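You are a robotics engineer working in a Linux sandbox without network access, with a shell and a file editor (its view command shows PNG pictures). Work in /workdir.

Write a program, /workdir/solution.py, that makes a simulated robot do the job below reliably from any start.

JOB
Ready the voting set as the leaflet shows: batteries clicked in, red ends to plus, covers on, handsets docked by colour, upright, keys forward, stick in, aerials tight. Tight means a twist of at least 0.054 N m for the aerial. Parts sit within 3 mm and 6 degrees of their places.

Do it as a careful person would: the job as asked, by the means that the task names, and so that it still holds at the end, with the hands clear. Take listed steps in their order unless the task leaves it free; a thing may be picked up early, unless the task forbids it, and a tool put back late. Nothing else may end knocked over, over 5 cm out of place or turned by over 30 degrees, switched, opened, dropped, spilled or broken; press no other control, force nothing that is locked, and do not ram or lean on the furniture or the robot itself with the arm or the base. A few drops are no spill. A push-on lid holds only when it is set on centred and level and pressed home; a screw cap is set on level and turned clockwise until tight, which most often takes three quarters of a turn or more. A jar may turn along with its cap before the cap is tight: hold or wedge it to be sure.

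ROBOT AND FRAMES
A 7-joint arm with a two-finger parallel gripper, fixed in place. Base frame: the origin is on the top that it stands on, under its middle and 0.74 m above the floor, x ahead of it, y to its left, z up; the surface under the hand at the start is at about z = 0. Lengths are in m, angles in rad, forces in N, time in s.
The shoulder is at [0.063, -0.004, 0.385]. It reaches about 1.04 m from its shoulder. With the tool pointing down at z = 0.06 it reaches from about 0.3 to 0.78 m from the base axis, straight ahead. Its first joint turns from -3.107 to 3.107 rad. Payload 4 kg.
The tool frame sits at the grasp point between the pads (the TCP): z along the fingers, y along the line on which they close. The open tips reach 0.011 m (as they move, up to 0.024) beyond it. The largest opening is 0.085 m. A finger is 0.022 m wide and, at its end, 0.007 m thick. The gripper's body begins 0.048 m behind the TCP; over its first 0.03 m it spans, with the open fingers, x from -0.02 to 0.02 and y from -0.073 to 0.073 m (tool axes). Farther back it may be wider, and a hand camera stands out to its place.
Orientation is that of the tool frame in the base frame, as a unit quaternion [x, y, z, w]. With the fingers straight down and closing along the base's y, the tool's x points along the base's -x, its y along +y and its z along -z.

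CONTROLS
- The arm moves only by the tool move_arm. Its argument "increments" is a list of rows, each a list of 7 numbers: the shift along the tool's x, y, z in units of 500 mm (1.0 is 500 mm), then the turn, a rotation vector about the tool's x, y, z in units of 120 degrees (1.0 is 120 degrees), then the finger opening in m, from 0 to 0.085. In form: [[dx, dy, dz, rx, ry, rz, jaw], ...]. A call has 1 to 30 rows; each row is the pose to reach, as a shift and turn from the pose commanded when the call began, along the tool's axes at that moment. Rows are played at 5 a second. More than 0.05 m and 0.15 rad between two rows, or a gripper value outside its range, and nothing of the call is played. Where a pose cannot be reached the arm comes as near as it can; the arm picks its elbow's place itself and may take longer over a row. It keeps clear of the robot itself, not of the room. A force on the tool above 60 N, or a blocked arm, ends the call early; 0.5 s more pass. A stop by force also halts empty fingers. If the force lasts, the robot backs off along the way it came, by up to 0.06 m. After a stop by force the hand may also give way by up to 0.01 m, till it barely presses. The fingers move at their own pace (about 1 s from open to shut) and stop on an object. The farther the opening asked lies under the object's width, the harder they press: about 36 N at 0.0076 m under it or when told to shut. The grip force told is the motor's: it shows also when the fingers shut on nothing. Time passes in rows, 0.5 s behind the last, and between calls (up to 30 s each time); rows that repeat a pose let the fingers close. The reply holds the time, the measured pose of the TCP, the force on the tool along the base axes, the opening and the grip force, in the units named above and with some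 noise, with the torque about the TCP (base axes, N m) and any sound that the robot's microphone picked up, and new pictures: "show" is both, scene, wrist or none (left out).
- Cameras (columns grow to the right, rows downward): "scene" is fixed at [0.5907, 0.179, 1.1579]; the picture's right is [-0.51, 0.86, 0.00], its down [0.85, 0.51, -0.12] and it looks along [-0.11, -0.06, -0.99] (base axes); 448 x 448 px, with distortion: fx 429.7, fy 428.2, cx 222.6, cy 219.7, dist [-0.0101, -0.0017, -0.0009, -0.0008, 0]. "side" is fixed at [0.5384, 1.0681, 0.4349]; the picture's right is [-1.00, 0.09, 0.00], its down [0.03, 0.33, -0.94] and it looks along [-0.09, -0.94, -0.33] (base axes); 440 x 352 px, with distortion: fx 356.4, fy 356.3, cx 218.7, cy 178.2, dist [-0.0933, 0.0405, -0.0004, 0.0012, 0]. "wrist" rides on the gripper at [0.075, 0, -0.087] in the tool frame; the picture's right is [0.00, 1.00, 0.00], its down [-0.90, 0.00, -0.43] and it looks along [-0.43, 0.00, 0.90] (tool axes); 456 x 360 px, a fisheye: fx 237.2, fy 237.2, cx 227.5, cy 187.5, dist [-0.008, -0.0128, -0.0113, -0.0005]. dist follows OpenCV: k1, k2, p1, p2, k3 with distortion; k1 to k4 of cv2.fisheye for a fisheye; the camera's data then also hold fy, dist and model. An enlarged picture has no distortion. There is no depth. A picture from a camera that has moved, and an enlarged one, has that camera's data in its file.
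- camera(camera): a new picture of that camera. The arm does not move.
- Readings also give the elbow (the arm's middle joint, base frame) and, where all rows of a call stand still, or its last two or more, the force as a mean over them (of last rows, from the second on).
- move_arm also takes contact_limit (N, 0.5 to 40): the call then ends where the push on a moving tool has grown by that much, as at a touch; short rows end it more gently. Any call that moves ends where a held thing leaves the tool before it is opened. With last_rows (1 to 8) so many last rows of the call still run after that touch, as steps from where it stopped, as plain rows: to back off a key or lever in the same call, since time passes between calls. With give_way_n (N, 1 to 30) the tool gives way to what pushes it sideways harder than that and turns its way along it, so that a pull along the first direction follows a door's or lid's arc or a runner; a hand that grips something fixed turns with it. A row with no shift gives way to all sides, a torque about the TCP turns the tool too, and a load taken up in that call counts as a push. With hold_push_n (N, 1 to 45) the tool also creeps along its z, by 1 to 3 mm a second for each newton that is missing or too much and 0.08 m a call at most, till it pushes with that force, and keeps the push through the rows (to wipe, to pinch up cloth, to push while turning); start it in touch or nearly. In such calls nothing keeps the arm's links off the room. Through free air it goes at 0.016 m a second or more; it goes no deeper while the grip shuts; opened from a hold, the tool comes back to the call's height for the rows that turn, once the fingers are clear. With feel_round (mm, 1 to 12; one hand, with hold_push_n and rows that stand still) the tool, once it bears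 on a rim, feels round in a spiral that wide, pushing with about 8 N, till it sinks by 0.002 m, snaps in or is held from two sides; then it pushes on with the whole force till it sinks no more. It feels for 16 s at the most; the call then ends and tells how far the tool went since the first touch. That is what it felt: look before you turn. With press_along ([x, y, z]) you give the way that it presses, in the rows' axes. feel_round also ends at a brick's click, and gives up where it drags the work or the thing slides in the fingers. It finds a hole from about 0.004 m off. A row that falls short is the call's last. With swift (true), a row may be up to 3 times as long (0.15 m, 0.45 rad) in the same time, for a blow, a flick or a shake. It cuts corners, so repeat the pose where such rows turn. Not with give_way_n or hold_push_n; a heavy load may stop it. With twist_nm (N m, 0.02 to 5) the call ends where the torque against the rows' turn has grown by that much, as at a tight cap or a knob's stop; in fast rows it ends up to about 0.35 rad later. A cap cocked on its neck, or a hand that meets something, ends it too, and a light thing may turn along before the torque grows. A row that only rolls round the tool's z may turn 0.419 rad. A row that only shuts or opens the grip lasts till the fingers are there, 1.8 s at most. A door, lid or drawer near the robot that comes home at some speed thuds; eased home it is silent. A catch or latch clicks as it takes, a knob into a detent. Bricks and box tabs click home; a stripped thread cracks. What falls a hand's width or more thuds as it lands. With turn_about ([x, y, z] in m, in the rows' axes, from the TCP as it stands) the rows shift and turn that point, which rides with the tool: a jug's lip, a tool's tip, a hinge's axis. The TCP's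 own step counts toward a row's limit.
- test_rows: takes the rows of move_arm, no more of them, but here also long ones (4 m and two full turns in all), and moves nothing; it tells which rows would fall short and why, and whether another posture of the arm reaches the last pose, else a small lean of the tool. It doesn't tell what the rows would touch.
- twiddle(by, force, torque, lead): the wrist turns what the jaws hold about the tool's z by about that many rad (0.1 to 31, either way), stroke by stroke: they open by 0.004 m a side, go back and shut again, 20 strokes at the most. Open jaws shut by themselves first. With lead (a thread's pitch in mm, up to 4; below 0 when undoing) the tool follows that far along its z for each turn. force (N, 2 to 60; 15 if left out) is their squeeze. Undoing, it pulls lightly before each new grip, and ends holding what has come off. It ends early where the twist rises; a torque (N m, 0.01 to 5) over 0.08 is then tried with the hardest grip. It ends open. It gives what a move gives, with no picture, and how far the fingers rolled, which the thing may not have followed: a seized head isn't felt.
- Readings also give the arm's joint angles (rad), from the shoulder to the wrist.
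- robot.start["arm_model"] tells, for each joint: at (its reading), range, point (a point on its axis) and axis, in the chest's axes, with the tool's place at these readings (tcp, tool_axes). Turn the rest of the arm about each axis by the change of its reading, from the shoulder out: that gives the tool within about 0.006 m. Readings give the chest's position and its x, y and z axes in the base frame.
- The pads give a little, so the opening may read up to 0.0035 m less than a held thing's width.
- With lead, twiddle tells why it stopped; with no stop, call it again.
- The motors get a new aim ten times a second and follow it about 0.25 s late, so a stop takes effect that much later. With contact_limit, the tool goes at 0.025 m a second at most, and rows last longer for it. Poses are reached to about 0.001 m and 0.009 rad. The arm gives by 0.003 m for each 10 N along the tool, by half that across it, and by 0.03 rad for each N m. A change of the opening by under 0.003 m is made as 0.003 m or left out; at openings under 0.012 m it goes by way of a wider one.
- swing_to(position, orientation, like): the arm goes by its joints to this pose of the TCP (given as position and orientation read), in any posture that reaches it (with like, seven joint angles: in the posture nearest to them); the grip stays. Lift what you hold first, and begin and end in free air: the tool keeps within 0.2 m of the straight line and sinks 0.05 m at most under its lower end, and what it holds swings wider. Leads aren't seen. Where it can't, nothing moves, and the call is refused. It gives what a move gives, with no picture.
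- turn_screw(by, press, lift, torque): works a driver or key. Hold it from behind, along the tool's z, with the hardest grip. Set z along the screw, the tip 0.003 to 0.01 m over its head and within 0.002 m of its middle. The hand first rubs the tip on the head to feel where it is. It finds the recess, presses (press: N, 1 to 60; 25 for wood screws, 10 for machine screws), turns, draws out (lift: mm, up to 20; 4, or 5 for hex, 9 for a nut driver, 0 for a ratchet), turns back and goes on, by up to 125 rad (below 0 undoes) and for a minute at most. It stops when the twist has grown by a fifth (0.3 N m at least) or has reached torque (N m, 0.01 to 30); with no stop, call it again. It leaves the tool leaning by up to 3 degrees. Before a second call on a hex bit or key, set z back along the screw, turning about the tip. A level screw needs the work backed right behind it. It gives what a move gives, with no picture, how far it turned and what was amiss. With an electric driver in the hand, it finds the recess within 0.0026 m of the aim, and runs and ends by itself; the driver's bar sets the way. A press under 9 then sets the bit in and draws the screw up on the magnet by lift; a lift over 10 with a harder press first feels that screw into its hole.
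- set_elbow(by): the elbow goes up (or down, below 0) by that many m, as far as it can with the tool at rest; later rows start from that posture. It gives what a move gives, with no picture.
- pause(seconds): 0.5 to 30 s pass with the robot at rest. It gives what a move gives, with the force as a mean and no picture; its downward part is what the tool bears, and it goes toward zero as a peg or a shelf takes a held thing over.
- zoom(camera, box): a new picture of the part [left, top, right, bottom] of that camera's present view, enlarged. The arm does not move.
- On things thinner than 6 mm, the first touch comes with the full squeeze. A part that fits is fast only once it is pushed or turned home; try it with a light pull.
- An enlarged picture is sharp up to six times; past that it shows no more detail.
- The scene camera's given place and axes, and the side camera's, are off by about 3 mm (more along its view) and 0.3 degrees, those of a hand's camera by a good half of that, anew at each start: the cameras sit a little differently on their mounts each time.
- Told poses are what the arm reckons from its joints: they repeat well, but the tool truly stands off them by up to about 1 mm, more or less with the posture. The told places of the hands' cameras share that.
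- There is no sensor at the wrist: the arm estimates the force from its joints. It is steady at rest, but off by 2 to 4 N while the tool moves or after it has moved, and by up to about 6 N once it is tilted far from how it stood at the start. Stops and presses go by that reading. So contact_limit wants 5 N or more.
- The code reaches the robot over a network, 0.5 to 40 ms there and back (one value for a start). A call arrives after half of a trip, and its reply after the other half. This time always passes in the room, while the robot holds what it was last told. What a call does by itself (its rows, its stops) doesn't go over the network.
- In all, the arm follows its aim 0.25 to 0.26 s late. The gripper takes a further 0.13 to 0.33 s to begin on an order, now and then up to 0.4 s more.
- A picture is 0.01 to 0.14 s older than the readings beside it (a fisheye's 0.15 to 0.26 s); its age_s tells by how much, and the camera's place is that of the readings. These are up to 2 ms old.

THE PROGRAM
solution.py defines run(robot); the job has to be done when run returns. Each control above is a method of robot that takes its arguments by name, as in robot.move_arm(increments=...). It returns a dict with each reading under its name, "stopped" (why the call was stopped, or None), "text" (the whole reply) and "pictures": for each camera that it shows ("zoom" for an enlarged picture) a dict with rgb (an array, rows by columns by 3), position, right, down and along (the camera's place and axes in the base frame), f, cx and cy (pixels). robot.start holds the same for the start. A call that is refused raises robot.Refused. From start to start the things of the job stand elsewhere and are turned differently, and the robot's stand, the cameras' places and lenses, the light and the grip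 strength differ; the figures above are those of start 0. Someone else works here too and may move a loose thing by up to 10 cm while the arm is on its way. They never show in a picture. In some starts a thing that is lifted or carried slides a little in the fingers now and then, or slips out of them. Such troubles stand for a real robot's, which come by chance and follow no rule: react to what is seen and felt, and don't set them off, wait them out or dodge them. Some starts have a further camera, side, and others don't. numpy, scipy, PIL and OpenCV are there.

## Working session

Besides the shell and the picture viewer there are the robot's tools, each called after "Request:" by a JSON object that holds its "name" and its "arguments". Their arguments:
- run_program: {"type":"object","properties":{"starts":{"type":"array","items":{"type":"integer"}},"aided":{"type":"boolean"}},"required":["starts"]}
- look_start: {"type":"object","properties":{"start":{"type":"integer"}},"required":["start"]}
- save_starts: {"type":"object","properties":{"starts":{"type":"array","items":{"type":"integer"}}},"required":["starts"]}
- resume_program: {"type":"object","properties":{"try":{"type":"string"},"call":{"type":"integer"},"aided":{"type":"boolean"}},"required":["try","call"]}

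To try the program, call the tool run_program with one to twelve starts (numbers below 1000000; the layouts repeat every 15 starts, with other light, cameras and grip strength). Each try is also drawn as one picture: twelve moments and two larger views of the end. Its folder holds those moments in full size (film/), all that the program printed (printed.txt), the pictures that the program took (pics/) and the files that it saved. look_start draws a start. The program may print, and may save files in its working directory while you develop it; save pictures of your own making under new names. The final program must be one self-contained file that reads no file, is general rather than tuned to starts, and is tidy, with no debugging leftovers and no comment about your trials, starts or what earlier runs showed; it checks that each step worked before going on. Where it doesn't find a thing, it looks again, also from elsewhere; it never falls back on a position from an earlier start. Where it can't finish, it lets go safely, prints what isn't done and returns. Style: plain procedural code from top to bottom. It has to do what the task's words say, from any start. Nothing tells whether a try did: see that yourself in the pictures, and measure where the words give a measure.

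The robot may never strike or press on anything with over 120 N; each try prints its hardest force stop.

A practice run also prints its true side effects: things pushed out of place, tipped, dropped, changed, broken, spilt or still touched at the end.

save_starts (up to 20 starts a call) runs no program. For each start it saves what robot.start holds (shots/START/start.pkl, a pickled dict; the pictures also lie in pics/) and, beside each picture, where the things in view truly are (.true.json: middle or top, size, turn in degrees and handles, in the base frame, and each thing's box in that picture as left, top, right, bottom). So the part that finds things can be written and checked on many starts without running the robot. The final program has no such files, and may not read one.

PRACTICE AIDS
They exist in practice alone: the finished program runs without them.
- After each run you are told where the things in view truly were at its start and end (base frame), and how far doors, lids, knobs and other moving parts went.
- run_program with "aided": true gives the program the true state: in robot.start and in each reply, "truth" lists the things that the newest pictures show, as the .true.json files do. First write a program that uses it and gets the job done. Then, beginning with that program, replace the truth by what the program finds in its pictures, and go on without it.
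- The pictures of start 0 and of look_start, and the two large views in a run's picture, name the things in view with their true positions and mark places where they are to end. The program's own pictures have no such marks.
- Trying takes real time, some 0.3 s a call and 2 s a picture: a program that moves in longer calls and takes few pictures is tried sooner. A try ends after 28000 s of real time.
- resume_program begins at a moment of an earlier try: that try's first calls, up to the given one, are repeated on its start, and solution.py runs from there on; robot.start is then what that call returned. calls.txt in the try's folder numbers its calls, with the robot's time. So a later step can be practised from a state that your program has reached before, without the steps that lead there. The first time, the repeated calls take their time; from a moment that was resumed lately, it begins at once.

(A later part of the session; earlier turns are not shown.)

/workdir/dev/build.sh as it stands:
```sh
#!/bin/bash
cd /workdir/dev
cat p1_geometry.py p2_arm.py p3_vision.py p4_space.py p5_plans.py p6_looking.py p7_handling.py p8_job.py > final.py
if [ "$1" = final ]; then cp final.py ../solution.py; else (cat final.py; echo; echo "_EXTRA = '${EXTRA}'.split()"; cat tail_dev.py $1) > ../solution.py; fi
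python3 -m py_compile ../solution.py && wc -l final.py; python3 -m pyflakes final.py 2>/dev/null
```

```bash
cd /workdir/dev && cat p7_handling.py p8_job.py tail_dev.py
```

```text
# ---------------------------------------------------------------- handling

RISE = 0.06
ASIDE = sorted(grid(range(-2, 3), range(-2, 3), (0,)) * MM, key=np.linalg.norm)


def is_at(goal):
    length, angle = gap(bot["tool"], goal)
    return length < 0.025 and angle < 0.3


def take(name, planner):
    """Picks a thing up as the planner says, after a look from just above it; returns the plan, if there is one."""
    for looks in range(5):
        plan = planner()
        if plan is None:
            return None
        if looks and is_at(plan["hover"]):
            break
        set_jaw(min(bot["jaw"], plan["opening"]))
        travel(plan["hover"], plan["q"])
        set_jaw(plan["opening"])
        look_around()
        locate(name)
    else:
        trouble(f"the {name} does not stay where it was seen")
    set_jaw(plan["opening"])
    glide(plan["hover"])
    approach(plan["tool"] @ shift(z=-0.002))
    settle(plan["tool"], 0.015 * Z)
    held = inverse(bot["tool"]) @ world[name]["pose"]
    set_jaw(plan["width"] - 0.009)
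    play([LEVEL])
    if abs(bot["width"] - plan["width"]) > 0.0035:
        set_jaw(plan["opening"])
        glide(plan["hover"])
        trouble(f"the fingers did not close on the {name}")
    held[1, 3] = 0
    bot.update({"holds": name, "held": held, "held width": bot["width"]})
    world[name].update(fell=False, home=False)
    start = bot["tool"]
    for v in plan["way"]:
        glide(moved(start, v), stride=0.015)
    return plan


def present_grasp():
    return dict(held=bot["held"], width=bot["held width"], q=bot["joints"], cost=0)


def line_up(goals, target=None):
    """Carries what is held over the handiest of its goals, measures it and the target there; returns that goal."""
    name = bot["holds"]
    skip = family(name) + (family(target) if target in names("handset") else [])
    for looks in range(5):
        plan = best_pair([present_grasp()], goals(), obstacles(skip), RISE)
        if plan is None:
            trouble(f"the {name} cannot be brought to its place in this grip")
        hover = moved(plan["goal"] @ inverse(bot["held"]), RISE * Z)
        if looks and is_at(hover):
            return plan["goal"]
        travel(hover, plan["goal_q"])
        regard()
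        look_around()
        if target:
            locate(target, plan["goal"][:3, 3])
    trouble(f"the place for the {name} does not stay where it was seen")


def press(level, force, step=0.001):
    """Pushes the tool down to a height, a force or a click, yielding sideways; returns the height reached."""
    start, base, snaps, sent = bot["tool"], bot["force"], bot["snaps"], np.zeros(3)
    for _ in range(40):
        load = bot["force"] - base
        if bot["tool"][2, 3] < level + 0.0005 or load[2] >= force:
            break
        clicked = bot["snaps"] > snaps
        down = min(step, max(0.001, bot["tool"][2, 3] - level))
        v = np.r_[np.round(load[:2] / 4) * MM, -down]
        sent += v
        if nudge(v) or clicked:
            break
    reached = bot["tool"][2, 3]
    strained = bot["tool"][:3, 3] - start[:3, 3] - sent
    if strained[2] > 0.003:
        nudge(0.8 * strained, stride=0.01)
    return reached


def foot():
    """The middle of the held thing's underside, in the tool frame."""
    name = bot["holds"]
    return apply(inverse(bot["tool"]), (*world[name]["pose"][:2, 3], extent(name)[0]))


def lower_to(goal, above):
    """Brings the held thing exactly over a pose; returns the tool's height for that pose."""
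    tool = goal @ inverse(bot["held"])
    if bot["tool"][2, 3] > tool[2, 3] + above + 0.01:
        glide(moved(tool, (bot["tool"][2, 3] - tool[2, 3]) * Z))
        approach(moved(tool, (above + 0.002) * Z))
    settle(moved(tool, above * Z), foot())
    return tool[2, 3]


def feel_in(goal, depth, tries):
    """Lowers the held thing into an opening; where it lands on the rim, tries again a little aside."""
    for aside in ASIDE[:tries]:
        level = lower_to(moved(goal, aside), depth + 0.002)
        if press(level, 4.5) < level + 0.45 * depth:
            return
        nudge(0.004 * Z)
    trouble(f"the {bot['holds']} does not go in")


def let_go(play_room=0.008):
    name, bot["holds"] = bot["holds"], None
    set_jaw(bot["width"] + 2 * play_room)
    return name


def set_down(goal):
    """Sets what is held down on the table and lifts the hand clear."""
    name = bot["holds"]

    def if_free():
        free = room(goal, thing_balls(world[name]["kind"]), obstacles(family(name)))[0]
        return [(goal, 0)] if free > 0.008 else []

    line_up(if_free)
    level = lower_to(goal, 0.003)
    if press(level - 0.006, 3) < level - 0.005:
        trouble(f"there is no table under the {name}")
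    let_go()
    put(name, pose(goal[:3, :3], (*world[name]["pose"][:2, 3], goal[2, 3])))
    nudge(0.055 * Z, stride=0.015)


def move_aside(name, rests=None, depth=1):
    """Takes a thing to a free and handy place, after moving what blocks it, if need be."""
    rests = rests or [attitude(world[name]["pose"])]

    def planner(without=()):
        return plan_aside(name, open_grasps(name, grasps(name), obstacles(family(name) + list(without))), rests)

    plan = take(name, planner)
    if plan:
        set_down(plan["goal"])
        return
    loose = [other for other, thing in world.items() if thing["kind"] in GRIP_DEPTHS and other != name
             and thing["pose"] is not None and not thing["home"] and gap(thing["pose"], world[name]["pose"])[0] < 0.16]
    loose.sort(key=lambda other: gap(world[other]["pose"], world[name]["pose"])[0])
    for group in [[other] for other in loose] + [loose[:k] for k in range(2, len(loose) + 1)]:
        if depth and planner([member for other in group for member in family(other)]):
            for other in group:
                move_aside(other, depth=0)
            move_aside(name, rests, depth=0)
            return
    trouble(f"the hand cannot get at the {name}")


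def take_for(name, suits, goals, skip=()):
    """Picks a thing up in a grip that suits one of its goals; tells whether there is such a grip."""
    def planner():
        options = open_grasps(name, [grasp for grasp in grasps(name) if suits(grasp)], obstacles(family(name)))
        return best_pair(options, goals(), obstacles(family(name) + list(skip)), RISE)

    return take(name, planner) is not None


def press_home(point, travel_left):
    """Presses on a point with the closed finger tips; tells whether it clicked or lies that much deeper."""
    snaps = bot["snaps"]
    tool = hand_down(point + tip_reach(0) * Z, yaw_of(bot["tool"]))
    glide(moved(bot["tool"], max(0, tool[2, 3] + 0.012 - bot["tool"][2, 3]) * Z))
    set_jaw(0)
    glide(moved(tool, 0.008 * Z))
    settle(moved(tool, 0.003 * Z), tip_reach(0) * Z)
    reached = press(tool[2, 3] - travel_left - 0.004, 47, 0.003)
    nudge((tool[2, 3] + 0.045 - bot["tool"][2, 3]) * Z)
    return bot["snaps"] > snaps or reached < tool[2, 3] - travel_left + 0.001


def back_off():
    """Draws the hand up, or back along the fingers, whichever way is clearer."""
    balls, boxes = load_balls(), obstacles(family(bot["holds"]))
    if min(room(bot["tool"], balls, boxes)[0], height(bot["tool"], balls)[0]) < 0.02:
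        ways = [0.05 * Z, -0.05 * bot["tool"][:3, 2]]
        nudge(max(ways, key=lambda v: room([moved(bot["tool"], v * k) for k in (0.5, 1)], balls, boxes).sum()), stride=0.01)


def free_hand():
    """Sets down whatever the hand still holds."""
    back_off()
    if bot["holds"]:
        name = bot["holds"]
        plan = plan_aside(name, [present_grasp()], RESTS.get(world[name]["kind"], [LEVEL]))
        if plan is None:
            trouble(f"there is no place to set the {name} down")
        set_down(plan["goal"])


# ---------------------------------------------------------------- the job

def straight(grasp):
    return grasp["pitch"] == 0 and grasp["offset"] == 0


def need(*wanted):
    for name in wanted:
        if world[name]["pose"] is None:
            trouble(f"the {name} has not been found")


def cells(handset, sides=(-1, 1)):
    """The poses of a handset's empty cells; the red end points to the plus mark, at the top."""
    filled = [world[name]["seat"][1, 3] for name in family(handset) if world[name]["kind"] == "battery"]
    return [(world[handset]["pose"] @ shift(0.003, side * 0.009, 0), 0) for side in sides
            if not any(side * y > 0 for y in filled)]


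def lay_ready(handset):
    """Sees that a handset lies on its keys where batteries and cover can be set in from above."""
    need(handset)
    H = world[handset]["pose"]
    paths = [[H @ hand_down((0.003, 0, z), a) for z in (0.09, 0.025)] for a in (0, np.pi)]
    cost = passable(paths, hand_balls(0.066), obstacles(family(handset)))[1]
    if H[2, 2] < 0.9 or cost.max() > 2.5 or cost.min() > 0.8:
        move_aside(handset, [LEVEL])


def fit_battery(handset):
    lay_ready(handset)
    loose = [name for name in names("battery") if not world[name]["home"] and world[name]["pose"] is not None]
    if not loose:
        trouble("no further battery has been found")
    loose.sort(key=lambda name: gap(world[name]["pose"], world[handset]["pose"])[0])

    def goals():
        return [(moved(cell, 0.008 * Z), cost) for cell, cost in cells(handset)]

    def suits(grasp):
        return straight(grasp) and grasp["width"] < 0.02

    if not any(take_for(name, suits, goals, family(handset)) for name in loose):
        name = next((name for name in loose if open_grasps(name, grasps(name), obstacles([name]))), loose[0])
        move_aside(name, [LEVEL])
        if not take_for(name, suits, goals, family(handset)):
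            trouble(f"the {name} cannot be brought to the {handset}")
    goal = line_up(goals, handset)
    if not world[handset].get("top known"):
        trouble(f"the plus marks in the {handset} do not show")
    feel_in(goal, 0.0036, 9)
    press(bot["tool"][2, 3] - 0.002, 2)
    name = let_go(0.003)
    put(name, moved(goal, -0.004 * Z))
    if not press_home(goal[:3, 3] + 0.0034 * Z, 0.004):
        trouble(f"the {name} did not click in")
    put(name, moved(goal, -0.008 * Z), handset)
    world[name]["home"] = True


def fit_cover(colour):
    name, handset = f"{colour} cover", f"{colour} handset"
    lay_ready(handset)
    need(name)

    def goals():
        return [(world[handset]["pose"] @ flat(0.003, 0, 0.0115, a), 0) for a in (0, np.pi)]

    def suits(grasp):
        return straight(grasp) and grasp["width"] < 0.06

    if not take_for(name, suits, goals, family(handset)):
        move_aside(name, [LEVEL])
        if not take_for(name, suits, goals, family(handset)):
            trouble(f"the {name} cannot be brought to its handset")
    goal = line_up(goals, handset)
    feel_in(goal, 0.0055, 13)
    press(bot["tool"][2, 3] - 0.007, 20, 0.002)
    let_go()
    if not press_home(goal[:3, 3] + 0.0042 * Z, 0.004):
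        trouble(f"the {name} did not click on")
    put(name, moved(goal, -0.0052 * Z), handset)
    world[name]["home"] = True


def slot(colour):
    """The pose of a docked handset: upright, with its keys toward the stripe."""
    return world["dock"]["pose"] @ flat(bot["slots"][colour], -0.0161, 0.0605, -90 * DEG) @ UPRIGHT["handset"]


def dock_handset(colour):
    name = f"{colour} handset"
    need(name, "dock")

    def goals():
        return [(moved(slot(colour), 0.018 * Z), 0)]

    def suits(grasp):
        return straight(grasp) and grasp["width"] > 0.04

    if world[name]["pose"][2, 0] < 0.9 or not take_for(name, suits, goals):
        move_aside(name, [UPRIGHT["handset"]])
        if not take_for(name, suits, goals):
            trouble(f"the {name} cannot be brought to the dock")
    lower_to(line_up(goals, "dock"), 0.02)
    locate("dock", slot(colour)[:3, 3])
    feel_in(goals()[0][0], 0.006, 21)
    level = (slot(colour) @ inverse(bot["held"]))[2, 3]
    if press(level - 0.004, 10, 0.002) > level + 0.002:
        nudge(0.03 * Z, stride=0.005)
        trouble(f"the {name} sticks in its slot")
    let_go(0.005)
    put(name, slot(colour), "dock")
    world[name]["home"] = True
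    nudge(0.055 * Z, stride=0.015)


def plug_stick():
    name = "stick"
    need(name, "dock")

    def goals():
        return [(world["dock"]["pose"] @ flat(0.04, 0.04, 0.0415, a), 0) for a in (0, np.pi)]

    def suits(grasp):
        return abs(grasp["pitch"]) < 0.3 and grasp["width"] > 0.015

    if world[name]["pose"][2, 2] < 0.9 or not take_for(name, suits, goals):
        move_aside(name, [LEVEL])
        if not take_for(name, suits, goals):
            trouble("the stick cannot be brought to its port")
    goal = line_up(goals, "dock")
    lower_to(goal, 0.02)
    locate("dock", goal[:3, 3])
    goal = min(goals(), key=lambda option: gap(option[0], goal)[1])[0]
    feel_in(goal, 0.0035, 13)
    press(bot["tool"][2, 3] - 0.008, 20, 0.002)
    let_go(0.005)
    put(name, goal, "dock")
    if not press_home(goal[:3, 3] + 0.0225 * Z, 0.005):
        trouble("the stick did not click in")
    put(name, moved(goal, -0.0058 * Z), "dock")
    world[name]["home"] = True


def screw_aerial(side):
    need("dock")
    loose = [name for name in names("aerial") if not world[name]["home"] and world[name]["pose"] is not None]
    if not loose:
        trouble("no further aerial has been found")
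    name = min(loose, key=lambda name: np.linalg.norm(world[name]["pose"][:2, 3]))

    def goals():
        return [(world["dock"]["pose"] @ flat(side * 0.115, 0.042, 0.0735, a * DEG), 0) for a in range(0, 360, 45)]

    if world[name]["pose"][2, 2] < 0.9 or not take_for(name, straight, goals):
        move_aside(name, [LEVEL])
        if not take_for(name, straight, goals):
            trouble(f"the {name} cannot be brought to its stud")
    goal = line_up(goals, "dock")
    lower_to(goal, 0.02)
    locate("dock", goal[:3, 3])
    goal = min(goals(), key=lambda option: gap(option[0], goal)[1])[0]
    feel_in(goal, 0.003, 13)
    press(bot["tool"][2, 3] - 0.003, 3)
    bot["holds"] = None
    put(name, goal, "dock")
    turned, tight = 0.0, False
    while not tight and turned < 45:
        reply = note(bot["robot"].twiddle(by=15, force=20, torque=0.075, lead=1.0))
        turned += float(reply["text"].split("fingers rolled:")[1].split()[0]) + 0.1
        tight = "twist" in (reply["stopped"] or "")
    bot["jaw"] = bot["width"]
    set_jaw(0.024)
    nudge(0.055 * Z, stride=0.015)
    if not tight:
        trouble(f"the {name} does not come tight")
    put(name, moved(goal, -0.0045 * Z), "dock")
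    world[name]["home"] = True


def attempt(what, step, *arguments):
    """Does a step; after trouble it frees the hand, looks again and repeats it. Tells whether it is done."""
    for repeat in range(6):
        try:
            if repeat:
                free_hand()
                survey()
            step(*arguments)
            return True
        except (RuntimeError, bot["robot"].Refused) as why:
            print(f"{what}: {why}")
    return False


def get_ready():
    need("dock", "leaflet")
    calibrate()
    align_scene()


def run(robot):
    world.clear()
    bot.clear()
    bot.update({"robot": robot, "holds": None, "snaps": 0, "jaw": 0.085, "gain": np.ones(3),
                "mount error": LEVEL, "scene error": np.zeros(3)})
    note(robot.start)
    read_arm_model(robot.start)
    add("leaflet", "leaflet", "print")
    add("dock", "dock", "dark")
    for kind, colour in itertools.product(("handset", "cover"), COLOURS):
        add(f"{colour} {kind}", kind, colour)
    for number in range(1, 7):
        add(f"battery {number}", "battery", "yellow")
    for name in ("rack", "holder", "stick", "aerial 1", "aerial 2"):
        add(name, name.split()[0], PAINT[name.split()[0]])
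    first = from_above([scene_picture(robot.start["pictures"]["scene"])])
    bot["table"] = spots_on(first, cv2.erode(first["table"], disc(50)), 0.02)
    nudge(max(0.45 - bot["tool"][2, 3], 0) * Z)
    survey()

    steps = [("finding the things", get_ready)]
    steps += [(f"batteries in the {colour} handset", fit_battery, f"{colour} handset") for colour in COLOURS for _ in "12"]
    steps += [(f"the {colour} cover", fit_cover, colour) for colour in COLOURS]
    steps += [(f"docking the {colour} handset", dock_handset, colour) for colour in COLOURS]
    steps += [("the stick", plug_stick), ("the left aerial", screw_aerial, -1), ("the right aerial", screw_aerial, 1)]
    while steps and attempt(*steps[0]):
        steps.pop(0)
    free_hand()
    park(world["dock"]["pose"][None, :3, 3])
    print("Not done: " + "; ".join(dict.fromkeys(step[0] for step in steps)) if steps else "The voting set is ready.")


# ================================================================ development logging
import pickle, traceback, time, functools
_log = open("log.txt", "w")
_state = {"depth": 0, "n": 0, "clock": 0, "calls": 0}


def log(*a):
    _log.write(f"{_state['clock']:7.1f} c{_state['calls']:<4d}" + " " * _state["depth"] + " ".join(str(x) for x in a) + "\n")
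    _log.flush()


def show(T):
    return "None" if T is None else "[" + " ".join(f"{v:.1f}" for v in np.r_[T[:3, 3] * 1000, rotvec(T) / DEG]) + "]"


def _brief(v):
    if isinstance(v, np.ndarray):
        return show(v) if v.shape == (4, 4) else str(np.round(v, 4).tolist()) if v.size < 8 else "arr"
        return "{" + " ".join(f"{k}={v[k]:.3f}" for k in ("pitch", "offset", "width", "opening", "cost", "total") if k in v) + "}"
    if isinstance(v, float):
        return f"{v:.4f}"
    return "fn" if callable(v) else "list" if isinstance(v, list) and v and not isinstance(v[0], str) else str(v)


def _trace(name, result=True):
    inner = globals()[name]

    def outer(*a, **k):
        log(name, *map(_brief, a))
        _state["depth"] += 1
        try:
            r = inner(*a, **k)
            if r is not None and result:
                log("->", _brief(r))
            return r
        finally:
            _state["depth"] -= 1
    globals()[name] = outer


for _n in ("survey park take line_up press feel_in set_down move_aside press_home free_hand fit_battery fit_cover dock_handset "
           "plug_stick screw_aerial calibrate align_scene spot trouble let_go").split() + _EXTRA:
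    _trace(_n)
_note = note


def note(reply, still=False):
    _state["clock"] = reply["clock"]
    _note(reply, still)
    heard = [l for l in reply["text"].split("\n") if l.startswith(("heard", "fingers rolled"))]
    if reply["stopped"] or heard:
        log("!!", (reply["stopped"] or "")[:110], heard, "z", round(reply["position"][2] * 1000, 1), "F", reply["force"], "w", reply["width"])
    _all.write(f"{reply['clock']} c{_state['calls']} {show(bot['tool'])} F {reply['force']} M {reply['torque']} w {reply['width']} {reply['grip_force']} q {reply['joint angles']}\n")
    return reply


_all = open("all.txt", "w")
_fit = fit


def fit(pic, layers, T, slack, axes=LEVEL, reaches=(12, 7, 4, 2.5, 2)):
    T2, share = _fit(pic, layers, T, slack, axes, reaches)
    if reaches[0] >= 20:
        _state["n"] += 1
        im = np.clip(pic["image"] * (0.6 + 0.4 * pic["seen"][..., None]), 0, 255).astype(np.uint8)
        for shape, _ in layers:
            s, n, b = outline(pic, shape, T2)
            for u in project(pic, apply(T2, s)) + n * b[:, None] if len(s) else ():
                cv2.circle(im, tuple(int(v) for v in np.round(np.clip(u, -999, 999) * 8)), 5, (255, 0, 255), -1, cv2.LINE_AA, 3)
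        cv2.imwrite(f"f{_state['n']:03d}.jpg", im[..., ::-1])
        log(f"fit f{_state['n']:03d}", layers[0][1], "d", show(inverse(T) @ T2), f"share {share:.2f}", "at", show(T2))
    return T2, share


_spot = spot


def spot(pic, wanted):
    r = _spot(pic, wanted)
    _state["n"] += 1
    im = np.clip(pic["image"] * (0.6 + 0.4 * pic["seen"][..., None]), 0, 255).astype(np.uint8)
    for name, thing in world.items():
        if thing["pose"] is not None and name not in r:
            for P, _ in body_of(name):
                cv2.polylines(im, [cv2.convexHull(project(pic, P).astype(np.int32))], True, (255, 0, 255), 1)
    cv2.imwrite(f"f{_state['n']:03d}.jpg", im[100:-100, 100:, ::-1])
    log(f"overview f{_state['n']:03d}")
    return r


_look_around = look_around


def look_around():
    before = {n: t["pose"] for n, t in world.items()}
    _look_around()
    for n, T in before.items():
        if T is not None and not world[n]["on"] and (gap(T, world[n]["pose"])[0] > 0.004 or gap(T, world[n]["pose"])[1] > 0.08):
            log("moved", n, show(inverse(T) @ world[n]["pose"]))


_top_mark = top_mark


def top_mark(pic, name, T):
    r = _top_mark(pic, name, T)
    _state["marks"] = _state.get("marks", []) + [r]
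    if len(_state["marks"]) == 2:
        log("top lead %.2f" % (_state["marks"][0] - r))
        _state["marks"] = []
    return r


class _Robot:
    def __init__(self, robot):
        self._robot, self.Refused, self.start = robot, robot.Refused, robot.start

    def __getattr__(self, name):
        def call(**k):
            if name in ("move_arm", "swing_to", "twiddle"):
                pickle.dump(({k: v for k, v in bot.items() if k != "robot"}, world), _states.setdefault("f", open("states.pkl", "wb")) if "f" not in _states else _states["f"])
                pickle.dump(_state["calls"], _states["f"])
            _state["calls"] += 1
            try:
                return getattr(self._robot, name)(**k)
            except self.Refused as e:
                log("REFUSED", name, str(e)[:200])
                raise
        return call


_states = {}
_run = run


def run(robot):
    try:
        _run(_Robot(robot))
    except Exception:
        log(traceback.format_exc())
        print("CRASH", traceback.format_exc()[-300:])
    log("end")
    _all.close()
```

```bash
cd /workdir/dev && ./build.sh
```

```text
1685 final.py
```

Request:
{"name": "run_program", "arguments": {"starts": [8]}}

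```text
start 8: the program ran to its end; ended at 713 s after 648 calls; force stops 0; side effects: none; picture: runs/018_start8/film.png
truly, at the start (base frame, m): voting dock middle [0.532, -0.01, 0.027], turned -136.0 degrees; blue voting handset middle [0.324, 0.155, 0.012], turned -116.0 degrees; green voting handset middle [0.2, 0.052, 0.012], turned -125.0 degrees; orange voting handset middle [0.452, 0.229, 0.012], turned -25.0 degrees; battery middle [0.586, 0.42, 0.007], turned 54.0 degrees; battery middle [0.644, 0.258, 0.007], turned 21.0 degrees; blue battery cover middle [0.826, 0.295, 0.006], turned 168.0 degrees; battery middle [0.492, 0.409, 0.007], turned 36.0 degrees; battery middle [0.54, 0.369, 0.007], turned 82.0 degrees; green battery cover middle [0.599, 0.189, 0.006], turned -137.0 degrees; battery middle [0.481, 0.32, 0.007], turned -30.0 degrees; battery middle [0.717, 0.296, 0.007], turned 56.0 degrees; orange battery cover middle [0.711, 0.134, 0.006], turned -86.0 degrees; aerial middle [0.343, -0.21, 0.05], turned -155.0 degrees; aerial middle [0.253, -0.253, 0.05], turned -155.0 degrees; receiver stick middle [0.298, -0.232, 0.035], turned -155.0 degrees
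truly, at the end (base frame, m): voting dock middle [0.532, -0.01, 0.027], turned -136.0 degrees; blue voting handset middle [0.329, 0.152, 0.012], turned -115.0 degrees; green voting handset middle [0.294, 0.347, 0.012], turned -118.0 degrees; orange voting handset middle [0.47, 0.411, 0.062], turned -180.0 degrees; battery middle [0.285, 0.349, 0.012], turned -118.0 degrees; battery middle [0.336, 0.145, 0.012], turned -115.0 degrees; blue battery cover middle [0.328, 0.149, 0.018], turned -115.0 degrees; battery middle [0.3, 0.34, 0.012], turned -119.0 degrees; battery middle [0.47, 0.42, 0.065], turned 90.0 degrees; green battery cover middle [0.292, 0.345, 0.018], turned -119.0 degrees; battery middle [0.47, 0.402, 0.065], turned -90.0 degrees; battery middle [0.32, 0.153, 0.012], turned -115.0 degrees; orange battery cover middle [0.464, 0.411, 0.065], turned 144.0 degrees; aerial middle [0.343, -0.21, 0.05], turned -155.0 degrees; aerial middle [0.253, -0.253, 0.05], turned -155.0 degrees; receiver stick middle [0.298, -0.232, 0.035], turned -155.0 degrees
the blue cover: the fingers did not close on the blue cover
docking the orange handset: there is no clear way for the arm
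docking the orange handset: it found no way there; nothing moved
docking the orange handset: it found no way there; nothing moved
docking the orange handset: it found no way there; nothing moved
docking the orange handset: it found no way there; nothing moved
docking the orange handset: it found no way there; nothing moved
CRASH robot, name)(**k)
           ~~~~~~~~~~~~~~~~~~~~~~~~~~^^^^^
           ~~~~~~~~~~~~^^
Refused: it found no way there; nothing moved
```

```bash
cd /workdir/runs/018_start8 && ls | head -30 && wc log.txt && cut -c1-190 log.txt | head -150
```

```text
all.txt
calls.txt
f001.jpg
f002.jpg
f003.jpg
f004.jpg
f005.jpg
f006.jpg
f007.jpg
f008.jpg
f009.jpg
f010.jpg
f011.jpg
f012.jpg
f013.jpg
f014.jpg
f015.jpg
f016.jpg
f017.jpg
f018.jpg
f019.jpg
f020.jpg
f021.jpg
f022.jpg
f023.jpg
f024.jpg
f025.jpg
f026.jpg
f027.jpg
f028.jpg
  341  2633 16742 log.txt
    1.9 c1   survey
    1.9 c1    park arr
   10.6 c7    spot {} ['leaflet', 'dock', 'orange handset', 'green handset', 'blue handset', 'orange cover', 'green cover', 'blue cover', 'battery 1', 'battery 2', 'battery 3', 'battery 4', 
   10.6 c7     -> []
   10.6 c7    overview f001
   10.6 c7   calibrate
   19.9 c11   fit f002 dark d [-0.5 0.2 2.0 0.0 -0.0 0.0] share 1.00 at [74.6 0.2 -84.7 0.0 -0.0 0.0]
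   19.9 c11  align_scene
   25.4 c15  fit_battery orange handset
   25.4 c15   take battery 5 fn
   31.0 c19    moved rack [-1.2 4.5 0.0 0.0 -0.0 0.5]
   31.0 c20    fit f003 battery d [-0.7 -0.5 -0.1 0.0 -0.0 -0.1] share 0.84 at [481.2 319.5 7.0 -0.0 -0.0 -30.1]
   40.3 c26    -> {pitch=0.000 offset=0.000 width=0.014 opening=0.030 cost=0.001 total=0.268}
   40.3 c26   line_up fn orange handset
   51.6 c29    fit f004 battery d [0.7 0.5 1.0 -0.1 -3.5 0.1] share 0.63 at [452.1 239.1 80.6 4.4 -1.3 155.1]
   51.6 c31    fit f005 orange d [0.2 1.0 -0.3 0.0 0.0 0.0] share 0.93 at [451.0 228.4 11.2 -0.0 -0.0 155.2]
   51.6 c31    top lead -0.64
   62.5 c34    fit f006 battery d [-1.1 -0.4 -0.8 -0.1 1.2 -0.1] share 0.63 at [448.7 218.7 77.9 -0.0 1.1 -24.9]
   62.5 c36    fit f007 orange d [-0.1 -0.4 0.3 0.0 -0.0 0.0] share 0.99 at [451.4 228.6 11.4 0.0 -0.0 -24.9]
   62.5 c36    top lead 0.55
   62.5 c36    -> [450.4 219.2 19.4 0.0 -0.0 -24.9]
   62.5 c36   feel_in [450.4 219.2 19.4 0.0 -0.0 -24.9] 0.0036 9
   67.4 c39    press 0.0403 4.5000
   71.8 c45     -> 0.0405
   71.8 c45   press 0.0385 2
   73.2 c47    -> 0.0404
   73.2 c47   let_go 0.0030
   74.8 c48    -> battery 5
   74.8 c48   press_home [0.4504, 0.2192, 0.0228] 0.0040
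   79.2 c53    press 0.0387 47 0.0030
   82.1 c57     !!  ['heard: snap'] z 42.3 F [-3.2, -1.3, 9.5] w 0.0
   83.5 c59     -> 0.0422
   84.5 c60    -> True
   84.5 c60  fit_battery orange handset
   84.5 c60   take battery 6 fn
   92.6 c65    fit f008 battery d [-1.1 -0.4 -0.2 -0.0 -0.0 0.8] share 0.85 at [540.3 369.3 6.9 0.0 -0.0 81.9]
  100.6 c71    -> {pitch=0.000 offset=0.000 width=0.014 opening=0.030 cost=0.004 total=0.144}
  100.6 c71   line_up fn orange handset
  107.4 c74    fit f009 battery d [-0.5 -0.0 -0.1 -0.0 -2.0 -0.0] share 0.59 at [457.4 235.4 79.4 -0.5 -1.9 -24.6]
  107.4 c76    fit f010 orange d [0.3 0.1 -0.1 0.0 0.0 0.1] share 0.98 at [451.8 228.5 11.3 0.0 0.0 -24.7]
  107.4 c76    top lead nan
  107.4 c76    -> [458.2 235.4 19.3 0.0 0.0 -24.7]
  107.4 c76   feel_in [458.2 235.4 19.3 0.0 0.0 -24.7] 0.0036 9
  113.0 c80    press 0.0407 4.5000
  116.6 c85     -> 0.0410
  116.6 c85   press 0.0390 2
  118.1 c87    -> 0.0407
  118.1 c87   let_go 0.0030
  119.2 c88    -> battery 6
  119.2 c88   press_home [0.4582, 0.2354, 0.0227] 0.0040
  124.0 c93    press 0.0385 47 0.0030
  126.2 c96     !!  ['heard: snap'] z 43.2 F [-0.9, 1.3, 2.8] w 0.0
  127.6 c98     -> 0.0427
  128.6 c99    -> True
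  128.6 c99  fit_battery green handset
  128.6 c99   move_aside green handset list
  128.6 c99    take green handset fn
  137.3 c106    fit f011 green d [0.2 2.9 -0.9 -0.0 -0.0 -0.3] share 0.89 at [199.5 51.1 10.6 0.0 -0.0 54.7]
  137.3 c106    top lead 0.03
  146.9 c113    -> {pitch=-0.524 offset=0.000 width=0.050 opening=0.066 cost=0.685 total=0.760}
  146.9 c113   set_down [290.0 350.0 11.5 0.0 0.0 60.0]
  146.9 c113    line_up fn
  152.8 c118     fit f012 green d [0.2 0.3 -0.1 -0.0 -0.1 -0.1] share 0.92 at [289.9 350.1 71.9 0.1 -0.1 59.9]
  152.8 c119     moved orange handset [-1.2 13.3 0.0 -0.0 -0.0 0.1]
  152.8 c119     moved blue handset [28.0 0.8 0.0 -0.0 0.0 19.7]
  152.8 c119     -> [290.0 350.0 11.5 0.0 0.0 60.0]
  160.4 c125    press 0.0204 3
  164.0 c130     -> 0.0254
  164.0 c130    let_go
  165.2 c131     -> green handset
  166.5 c132  take battery 1 fn
  173.2 c138   moved rack [-3.2 -3.5 0.0 0.0 0.0 -1.4]
  173.2 c139   fit f013 battery d [-0.3 -0.4 -0.2 0.0 -0.0 0.4] share 0.76 at [492.8 409.1 6.9 0.0 -0.0 35.7]
  185.3 c148   -> {pitch=0.000 offset=0.000 width=0.014 opening=0.030 cost=0.001 total=0.056}
  185.3 c148  line_up fn green handset
  188.8 c151   fit f014 battery d [-0.9 -0.1 -0.4 -0.0 -1.6 -0.1] share 0.87 at [298.4 346.7 79.5 0.9 -1.2 59.9]
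  188.8 c152   moved orange handset [0.4 -16.0 0.0 -0.0 0.0 -0.7]
  188.8 c153   fit f015 green d [-1.8 -0.0 -0.6 -0.0 0.0 -0.2] share 0.93 at [288.4 348.1 10.9 -0.0 -0.0 59.8]
  188.8 c153   top lead -0.44
  198.9 c156   fit f016 battery d [0.2 0.0 -0.0 -0.0 0.5 -0.0] share 0.81 at [295.0 340.7 78.9 0.5 0.4 -119.9]
  198.9 c157   moved blue handset [-29.2 11.0 0.0 0.0 -0.0 -19.9]
  198.9 c158   fit f017 green d [-1.8 -0.2 0.0 -0.0 -0.0 -0.1] share 0.89 at [289.2 349.8 10.8 -0.0 -0.0 -120.3]
  198.9 c158   top lead 0.54
  198.9 c158   -> [295.5 342.7 18.8 -0.0 -0.0 -120.3]
  198.9 c158  feel_in [295.5 342.7 18.8 -0.0 -0.0 -120.3] 0.0036 9
  203.6 c161   press 0.0404 4.5000
  207.2 c166    -> 0.0407
  207.2 c166  press 0.0387 2
  208.0 c167   -> 0.0405
  208.0 c167  let_go 0.0030
  209.4 c168   -> battery 1
  209.4 c168  press_home [0.2955, 0.3427, 0.0222] 0.0040
  214.2 c173   press 0.0381 47 0.0030
  216.4 c176    !!  ['heard: snap'] z 42.7 F [-0.4, -2.4, 7.7] w 0.0
  217.8 c178    -> 0.0426
  218.9 c179   -> True
  218.9 c179 fit_battery green handset
  218.9 c179  take battery 3 fn
  225.1 c183   moved rack [36.1 -3.1 -0.0 -0.0 -0.0 0.2]
  225.1 c184   fit f018 battery d [0.7 0.4 -0.1 -0.0 0.0 0.1] share 0.82 at [585.5 418.7 7.0 -0.0 0.0 53.5]
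  233.2 c190   -> {pitch=0.000 offset=0.000 width=0.014 opening=0.030 cost=0.523 total=0.750}
  233.2 c190  line_up fn green handset
  243.0 c193   fit f019 battery d [0.4 -0.4 -1.3 -0.0 1.7 0.1] share 0.76 at [279.8 351.5 78.2 2.0 1.2 -120.4]
  243.0 c195   fit f020 green d [1.5 2.3 0.0 0.0 0.0 2.0] share 0.97 at [290.5 347.4 10.8 0.0 -0.0 -118.3]
  243.0 c195   top lead 0.77
  243.0 c195   -> [281.1 349.0 18.8 0.0 -0.0 -118.3]
  243.0 c195  feel_in [281.1 349.0 18.8 0.0 -0.0 -118.3] 0.0036 9
  250.5 c201   press 0.0417 4.5000
  254.8 c207    -> 0.0412
  254.8 c207  press 0.0392 2
  256.3 c209   -> 0.0403
  256.3 c209  let_go 0.0030
  257.4 c210   -> battery 3
  257.4 c210  press_home [0.2811, 0.349, 0.0222] 0.0040
  263.8 c217   press 0.0381 47 0.0030
  266.0 c220    !!  ['heard: snap'] z 42.9 F [-0.6, -1.7, 6.9] w 0.0
  267.5 c222    -> 0.0426
  268.6 c223   -> True
  268.6 c223 fit_battery blue handset
  268.6 c223  take battery 2 fn
  274.0 c228   fit f021 battery d [0.1 -0.4 -0.3 -0.0 -0.0 0.2] share 0.78 at [644.3 257.9 6.8 -0.0 -0.0 20.8]
  285.1 c237   -> {pitch=0.000 offset=0.000 width=0.014 opening=0.030 cost=0.003 total=0.215}
  285.1 c237  line_up fn blue handset
  290.0 c240   fit f022 battery d [-1.6 0.2 -1.5 -0.0 -0.7 -0.1] share 0.79 at [332.0 151.9 78.2 0.3 -0.6 63.2]
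  290.0 c242   fit f023 blue d [-1.3 -0.1 -0.2 -0.0 0.0 -0.0] share 0.94 at [322.8 153.0 11.3 -0.0 0.0 63.5]
  290.0 c242   top lead -0.37
  300.7 c245   fit f024 battery d [0.1 -1.0 -0.2 -0.0 0.9 -0.2] share 0.64 at [328.9 146.5 79.4 0.9 0.6 -116.7]
  300.7 c247   fit f025 blue d [-1.8 -0.3 0.0 0.0 0.0 -0.0] share 0.99 at [323.4 154.6 11.3 -0.0 -0.0 -116.6]
  300.7 c247   top lead 0.56
  300.7 c247   -> [330.1 147.9 19.3 -0.0 -0.0 -116.6]
  300.7 c247  feel_in [330.1 147.9 19.3 -0.0 -0.0 -116.6] 0.0036 9
  305.4 c250   press 0.0428 4.5000
  309.7 c256    -> 0.0425
  309.7 c256  press 0.0405 2
  311.2 c258   -> 0.0403
  311.2 c258  let_go 0.0030
  312.3 c259   -> battery 2
  312.3 c259  press_home [0.3301, 0.1479, 0.0227] 0.0040
  318.9 c266   press 0.0385 47 0.0030
  321.3 c269    !!  ['heard: snap'] z 43.0 F [-2.1, -1.6, 4.9] w 0.0
  322.8 c271    -> 0.0426
  323.9 c272   -> True
  323.9 c272 fit_battery blue handset
  323.9 c272  take battery 4 fn
  337.4 c279   fit f026 battery d [0.4 -0.5 -0.3 0.0 -0.0 0.3] share 0.82 at [717.2 296.2 6.8 0.0 -0.0 56.1]
  346.6 c286   -> {pitch=0.000 offset=0.000 width=0.014 opening=0.030 cost=0.621 total=1.095}
  346.6 c286  line_up fn blue handset
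  358.5 c291   fit f027 battery d [-0.8 -0.2 -0.5 -0.0 -1.2 0.0] share 0.76 at [314.3 157.0 79.1 -1.1 -0.9 -116.5]
  358.5 c293   fit f028 blue d [1.2 0.9 0.1 0.0 -0.0 -0.0] share 0.98 at [323.7 153.2 11.4 0.0 -0.0 -116.6]
  358.5 c293   top lead nan
```

View /workdir/runs/018_start8/film.png

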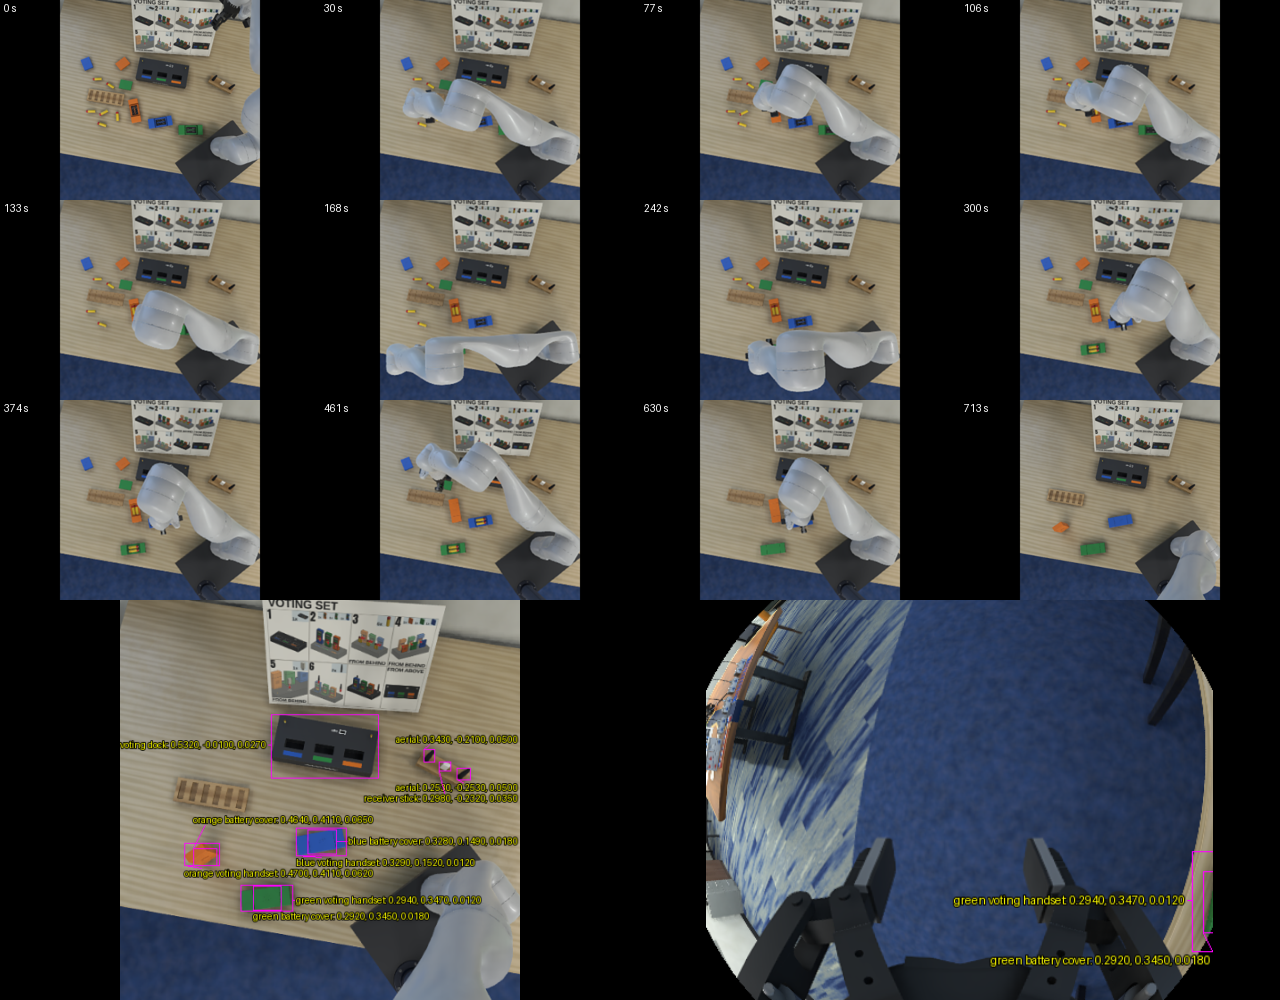

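```bash
cd /workdir/runs/018_start8 && cut -c1-170 log.txt | sed -n 162,341p | grep -v -e "press 0" -e "-> 0.0" | head -150; tail -3 all.txt; tail -5 calls.txt | cut -c1-300
```

```text
  379.6 c316   -> True
  379.6 c316 fit_cover orange
  379.6 c316  take orange cover fn
  388.3 c323   fit f029 orange d [-0.3 -0.3 -0.7 0.0 -0.0 0.1] share 1.00 at [710.2 133.7 4.8 -0.0 -0.0 -86.6]
  399.7 c332   -> {pitch=0.000 offset=0.000 width=0.050 opening=0.066 cost=0.002 total=0.077}
  399.7 c332  line_up fn orange handset
  403.9 c335   fit f030 orange d [-0.4 0.2 0.2 0.0 -0.2 0.0] share 1.00 at [453.1 226.0 83.4 -0.3 -0.1 -26.5]
  403.9 c336   moved rack [-33.1 6.6 0.0 -0.0 0.0 1.3]
  403.9 c337   fit f031 orange d [0.5 -1.6 -0.1 0.0 0.0 1.1] share 0.98 at [450.5 225.6 11.2 0.0 -0.0 -25.2]
  403.9 c337   top lead nan
  403.9 c337   -> [453.2 224.3 22.7 0.0 -0.0 -25.2]
  403.9 c337  feel_in [453.2 224.3 22.7 0.0 -0.0 -25.2] 0.0055 13
  436.2 c376   !!  ['heard: snap'] z 35.7 F [-3.5, -2.7, 15.0] w 0.0499
  437.6 c378  let_go
  439.2 c379   -> orange cover
  439.2 c379  press_home [0.4532, 0.2243, 0.0269] 0.0040
  454.3 c397   -> True
  454.3 c397 fit_cover green
  454.3 c397  take green cover fn
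  461.7 c402   fit f032 green d [0.8 0.3 -0.7 0.0 -0.0 0.1] share 1.00 at [598.2 187.9 4.8 -0.0 -0.0 -137.0]
  473.2 c411   -> {pitch=0.000 offset=0.000 width=0.050 opening=0.066 cost=0.174 total=0.225}
  473.2 c411  line_up fn green handset
  476.6 c414   fit f033 green d [0.1 -0.5 -0.3 0.0 0.0 -0.2] share 0.99 at [288.8 344.7 82.5 -0.1 0.3 -118.5]
  476.6 c416   fit f034 green d [0.8 3.1 -0.2 0.0 -0.0 -0.2] share 0.96 at [292.8 345.3 10.6 0.0 -0.0 -118.6]
  476.6 c416   top lead nan
  476.6 c416   -> [291.4 342.6 22.1 0.0 -0.0 -118.6]
  476.6 c416  feel_in [291.4 342.6 22.1 0.0 -0.0 -118.6] 0.0055 13
  508.9 c455  let_go
  510.4 c456   -> green cover
  510.4 c456  press_home [0.2914, 0.3426, 0.0263] 0.0040
  519.3 c466    !!  ['heard: snap'] z 46.4 F [-1.4, -1.3, 13.8] w 0.0
  521.7 c469   -> True
  521.7 c469 fit_cover blue
  521.7 c469  take blue cover fn
  521.7 c469  move_aside blue cover list
  521.7 c469   take blue cover fn
  528.7 c474    fit f035 blue d [-0.5 -0.5 -0.7 0.0 -0.0 0.0] share 1.00 at [825.8 294.8 4.8 0.0 -0.0 -11.7]
  540.7 c484    trouble the fingers did not close on the blue cover
  540.7 c484 free_hand
  540.7 c484 survey
  540.7 c484  park arr
  546.7 c491  spot {} ['dock', 'orange handset', 'green handset', 'blue handset', 'blue cover', 'rack', 'holder']
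  546.7 c491   -> []
  546.7 c491  overview f036
  546.7 c491 fit_cover blue
  546.7 c491  take blue cover fn
  546.7 c491  move_aside blue cover list
  546.7 c491   take blue cover fn
  557.0 c496    fit f037 blue d [-0.4 -0.5 -0.8 -0.0 0.0 -0.0] share 1.00 at [764.3 327.2 4.7 -0.0 -0.0 -10.2]
  569.7 c505    -> {pitch=0.262 offset=0.000 width=0.050 opening=0.066 cost=0.502 total=0.596}
  569.7 c505   set_down [470.0 370.0 5.5 0.0 0.0 30.0]
  569.7 c505    line_up fn
  574.5 c508     fit f038 blue d [-0.2 0.1 -0.2 -0.0 0.2 0.1] share 1.00 at [470.0 369.9 65.4 0.0 0.0 30.2]
  574.5 c509     moved rack [-2.5 -4.8 0.0 0.0 -0.0 -0.3]
  574.5 c509     -> [470.0 370.0 5.5 0.0 0.0 30.0]
  585.3 c520    let_go
  586.4 c521     -> blue cover
  588.5 c522  take blue cover fn
  592.4 c526   fit f039 blue d [-0.8 -0.4 -0.8 -0.0 -0.0 -0.0] share 1.00 at [470.4 370.4 4.7 -0.0 0.0 29.7]
  602.9 c534   -> {pitch=0.000 offset=0.000 width=0.050 opening=0.066 cost=0.002 total=0.238}
  602.9 c534  line_up fn blue handset
  607.1 c537   fit f040 blue d [0.0 0.5 -0.6 -0.0 0.0 -0.3] share 0.99 at [326.6 148.3 82.5 -0.3 0.3 64.1]
  607.1 c539   fit f041 blue d [1.3 -2.6 -0.2 0.0 -0.0 -0.2] share 0.95 at [325.3 150.8 11.3 -0.0 -0.0 -115.6]
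  607.1 c539   top lead nan
  607.1 c539   -> [324.0 148.1 22.8 -0.0 0.0 64.4]
  607.1 c539  feel_in [324.0 148.1 22.8 -0.0 0.0 64.4] 0.0055 13
  650.2 c592  let_go
  651.8 c593   -> blue cover
  651.8 c593  press_home [0.324, 0.1481, 0.027] 0.0040
  658.8 c601    !!  ['heard: snap'] z 46.5 F [-0.4, -0.4, 14.2] w 0.0
  661.2 c604   -> True
  661.2 c604 dock_handset orange
  661.2 c604  move_aside orange handset list
  661.2 c604   take orange handset fn
  670.1 c610    moved blue handset [-3.1 5.4 0.0 0.0 -0.0 0.0]
  670.1 c611    fit f042 orange d [0.5 0.0 -0.9 0.0 -0.0 0.1] share 0.79 at [451.0 226.5 10.6 -0.0 -0.0 -25.1]
  670.1 c611    top lead 0.57
  681.6 c620    -> {pitch=-0.524 offset=0.000 width=0.050 opening=0.066 cost=0.562 total=0.749}
  681.6 c620   set_down [470.0 410.0 62.0 -0.0 -90.0 -0.0]
  681.6 c620    line_up fn
  691.4 c625     fit f043 orange d [-0.6 -0.3 1.3 -0.1 -0.2 0.0] share 0.84 at [468.8 410.1 121.8 0.0 -90.1 -0.3]
  691.4 c626     -> [470.0 410.0 62.0 -0.0 -90.0 -0.0]
  703.1 c638    let_go
  705.1 c639     -> orange handset
  706.4 c640  take orange handset fn
  706.4 c640   trouble there is no clear way for the arm
  706.4 c640 free_hand
  708.4 c641 survey
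  708.4 c641  park arr
  712.4 c643   REFUSED swing_to it found no way there; nothing moved
  712.4 c643 free_hand
  712.4 c643 survey
  712.4 c643  park arr
  712.4 c644   REFUSED swing_to it found no way there; nothing moved
  712.4 c644 free_hand
  712.4 c644 survey
  712.4 c644  park arr
  712.4 c645   REFUSED swing_to it found no way there; nothing moved
  712.4 c645 free_hand
  712.4 c645 survey
  712.4 c645  park arr
  712.4 c646   REFUSED swing_to it found no way there; nothing moved
  712.4 c646 free_hand
  712.4 c646 survey
  712.4 c646  park arr
  712.4 c647   REFUSED swing_to it found no way there; nothing moved
  712.4 c647 free_hand
  712.4 c647 park [[0.5336, -0.0107, 0.022]]
  712.4 c648  REFUSED swing_to it found no way there; nothing moved
  712.4 c648 Traceback (most recent call last):
  File "solution.py", line 1828, in run
    _run(_Robot(robot))
    ~~~~^^^^^^^^^^^^^^^
  File "solution.py", line 1684, in run
    park(world["dock"]["pose"][None, :3, 3])
    ~~~~^^^^^^^^^^^^^^^^^^^^^^^^^^^^^^^^^^^^
  File "solution.py", line 1722, in outer
    r = inner(*a, **k)
  File "solution.py", line 1103, in park
    travel(goals[k], q[k])
    ~~~~~~^^^^^^^^^^^^^^^^
  File "solution.py", line 742, in travel
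    note(bot["robot"].swing_to(position=T[:3, 3].tolist(), like=like.tolist(),
         ~~~~~~~~~~~~~~~~~~~~~^^^^^^^^^^^^^^^^^^^^^^^^^^^^^^^^^^^^^^^^^^^^^^^^
                               orientation=Rotation.from_matrix(T[:3, :3]).as_quat().tolist()))
                               ^^^^^^^^^^^^^^^^^^^^^^^^^^^^^^^^^^^^^^^^^^^^^^^^^^^^^^^^^^^^^^^
  File "solution.py", line 1815, in call
    return getattr(self._robot, name)(**k)
           ~~~~~~~~~~~~~~~~~~~~~~~~~~^^^^^
           ~~~~~~~~~~~~^^
Refused: it found no way there; nothing moved

  712.4 c648 end
706.4 c640 [454.7 409.9 121.7 -155.9 0.4 -89.5] F [-0.8, -2.4, -3.3] M [0.08, -0.33, 0.12] w 0.0664 0.0 q [1.389, 1.075, 0.176, 1.887, -1.428, -0.852, 0.178]
708.4 c641 [411.7 410.1 147.2 -155.7 0.4 -89.6] F [-0.6, -1.0, -1.9] M [0.08, -0.23, 0.1] w 0.0664 0.0 q [1.464, 1.005, 0.141, 1.941, -1.524, -0.901, 0.215]
712.4 c642 [78.3 613.9 285.5 -130.8 -62.0 -14.2] F [0.8, -0.7, -2.2] M [0.21, -0.05, -0.03] w 0.0664 0.0 q [1.52, 0.511, 0.073, 1.82, -0.761, 0.258, 0.105]
638 703.1 s move_arm
639 705.1 s move_arm
640 706.4 s move_arm
641 708.4 s move_arm
642 712.4 s swing_to
```

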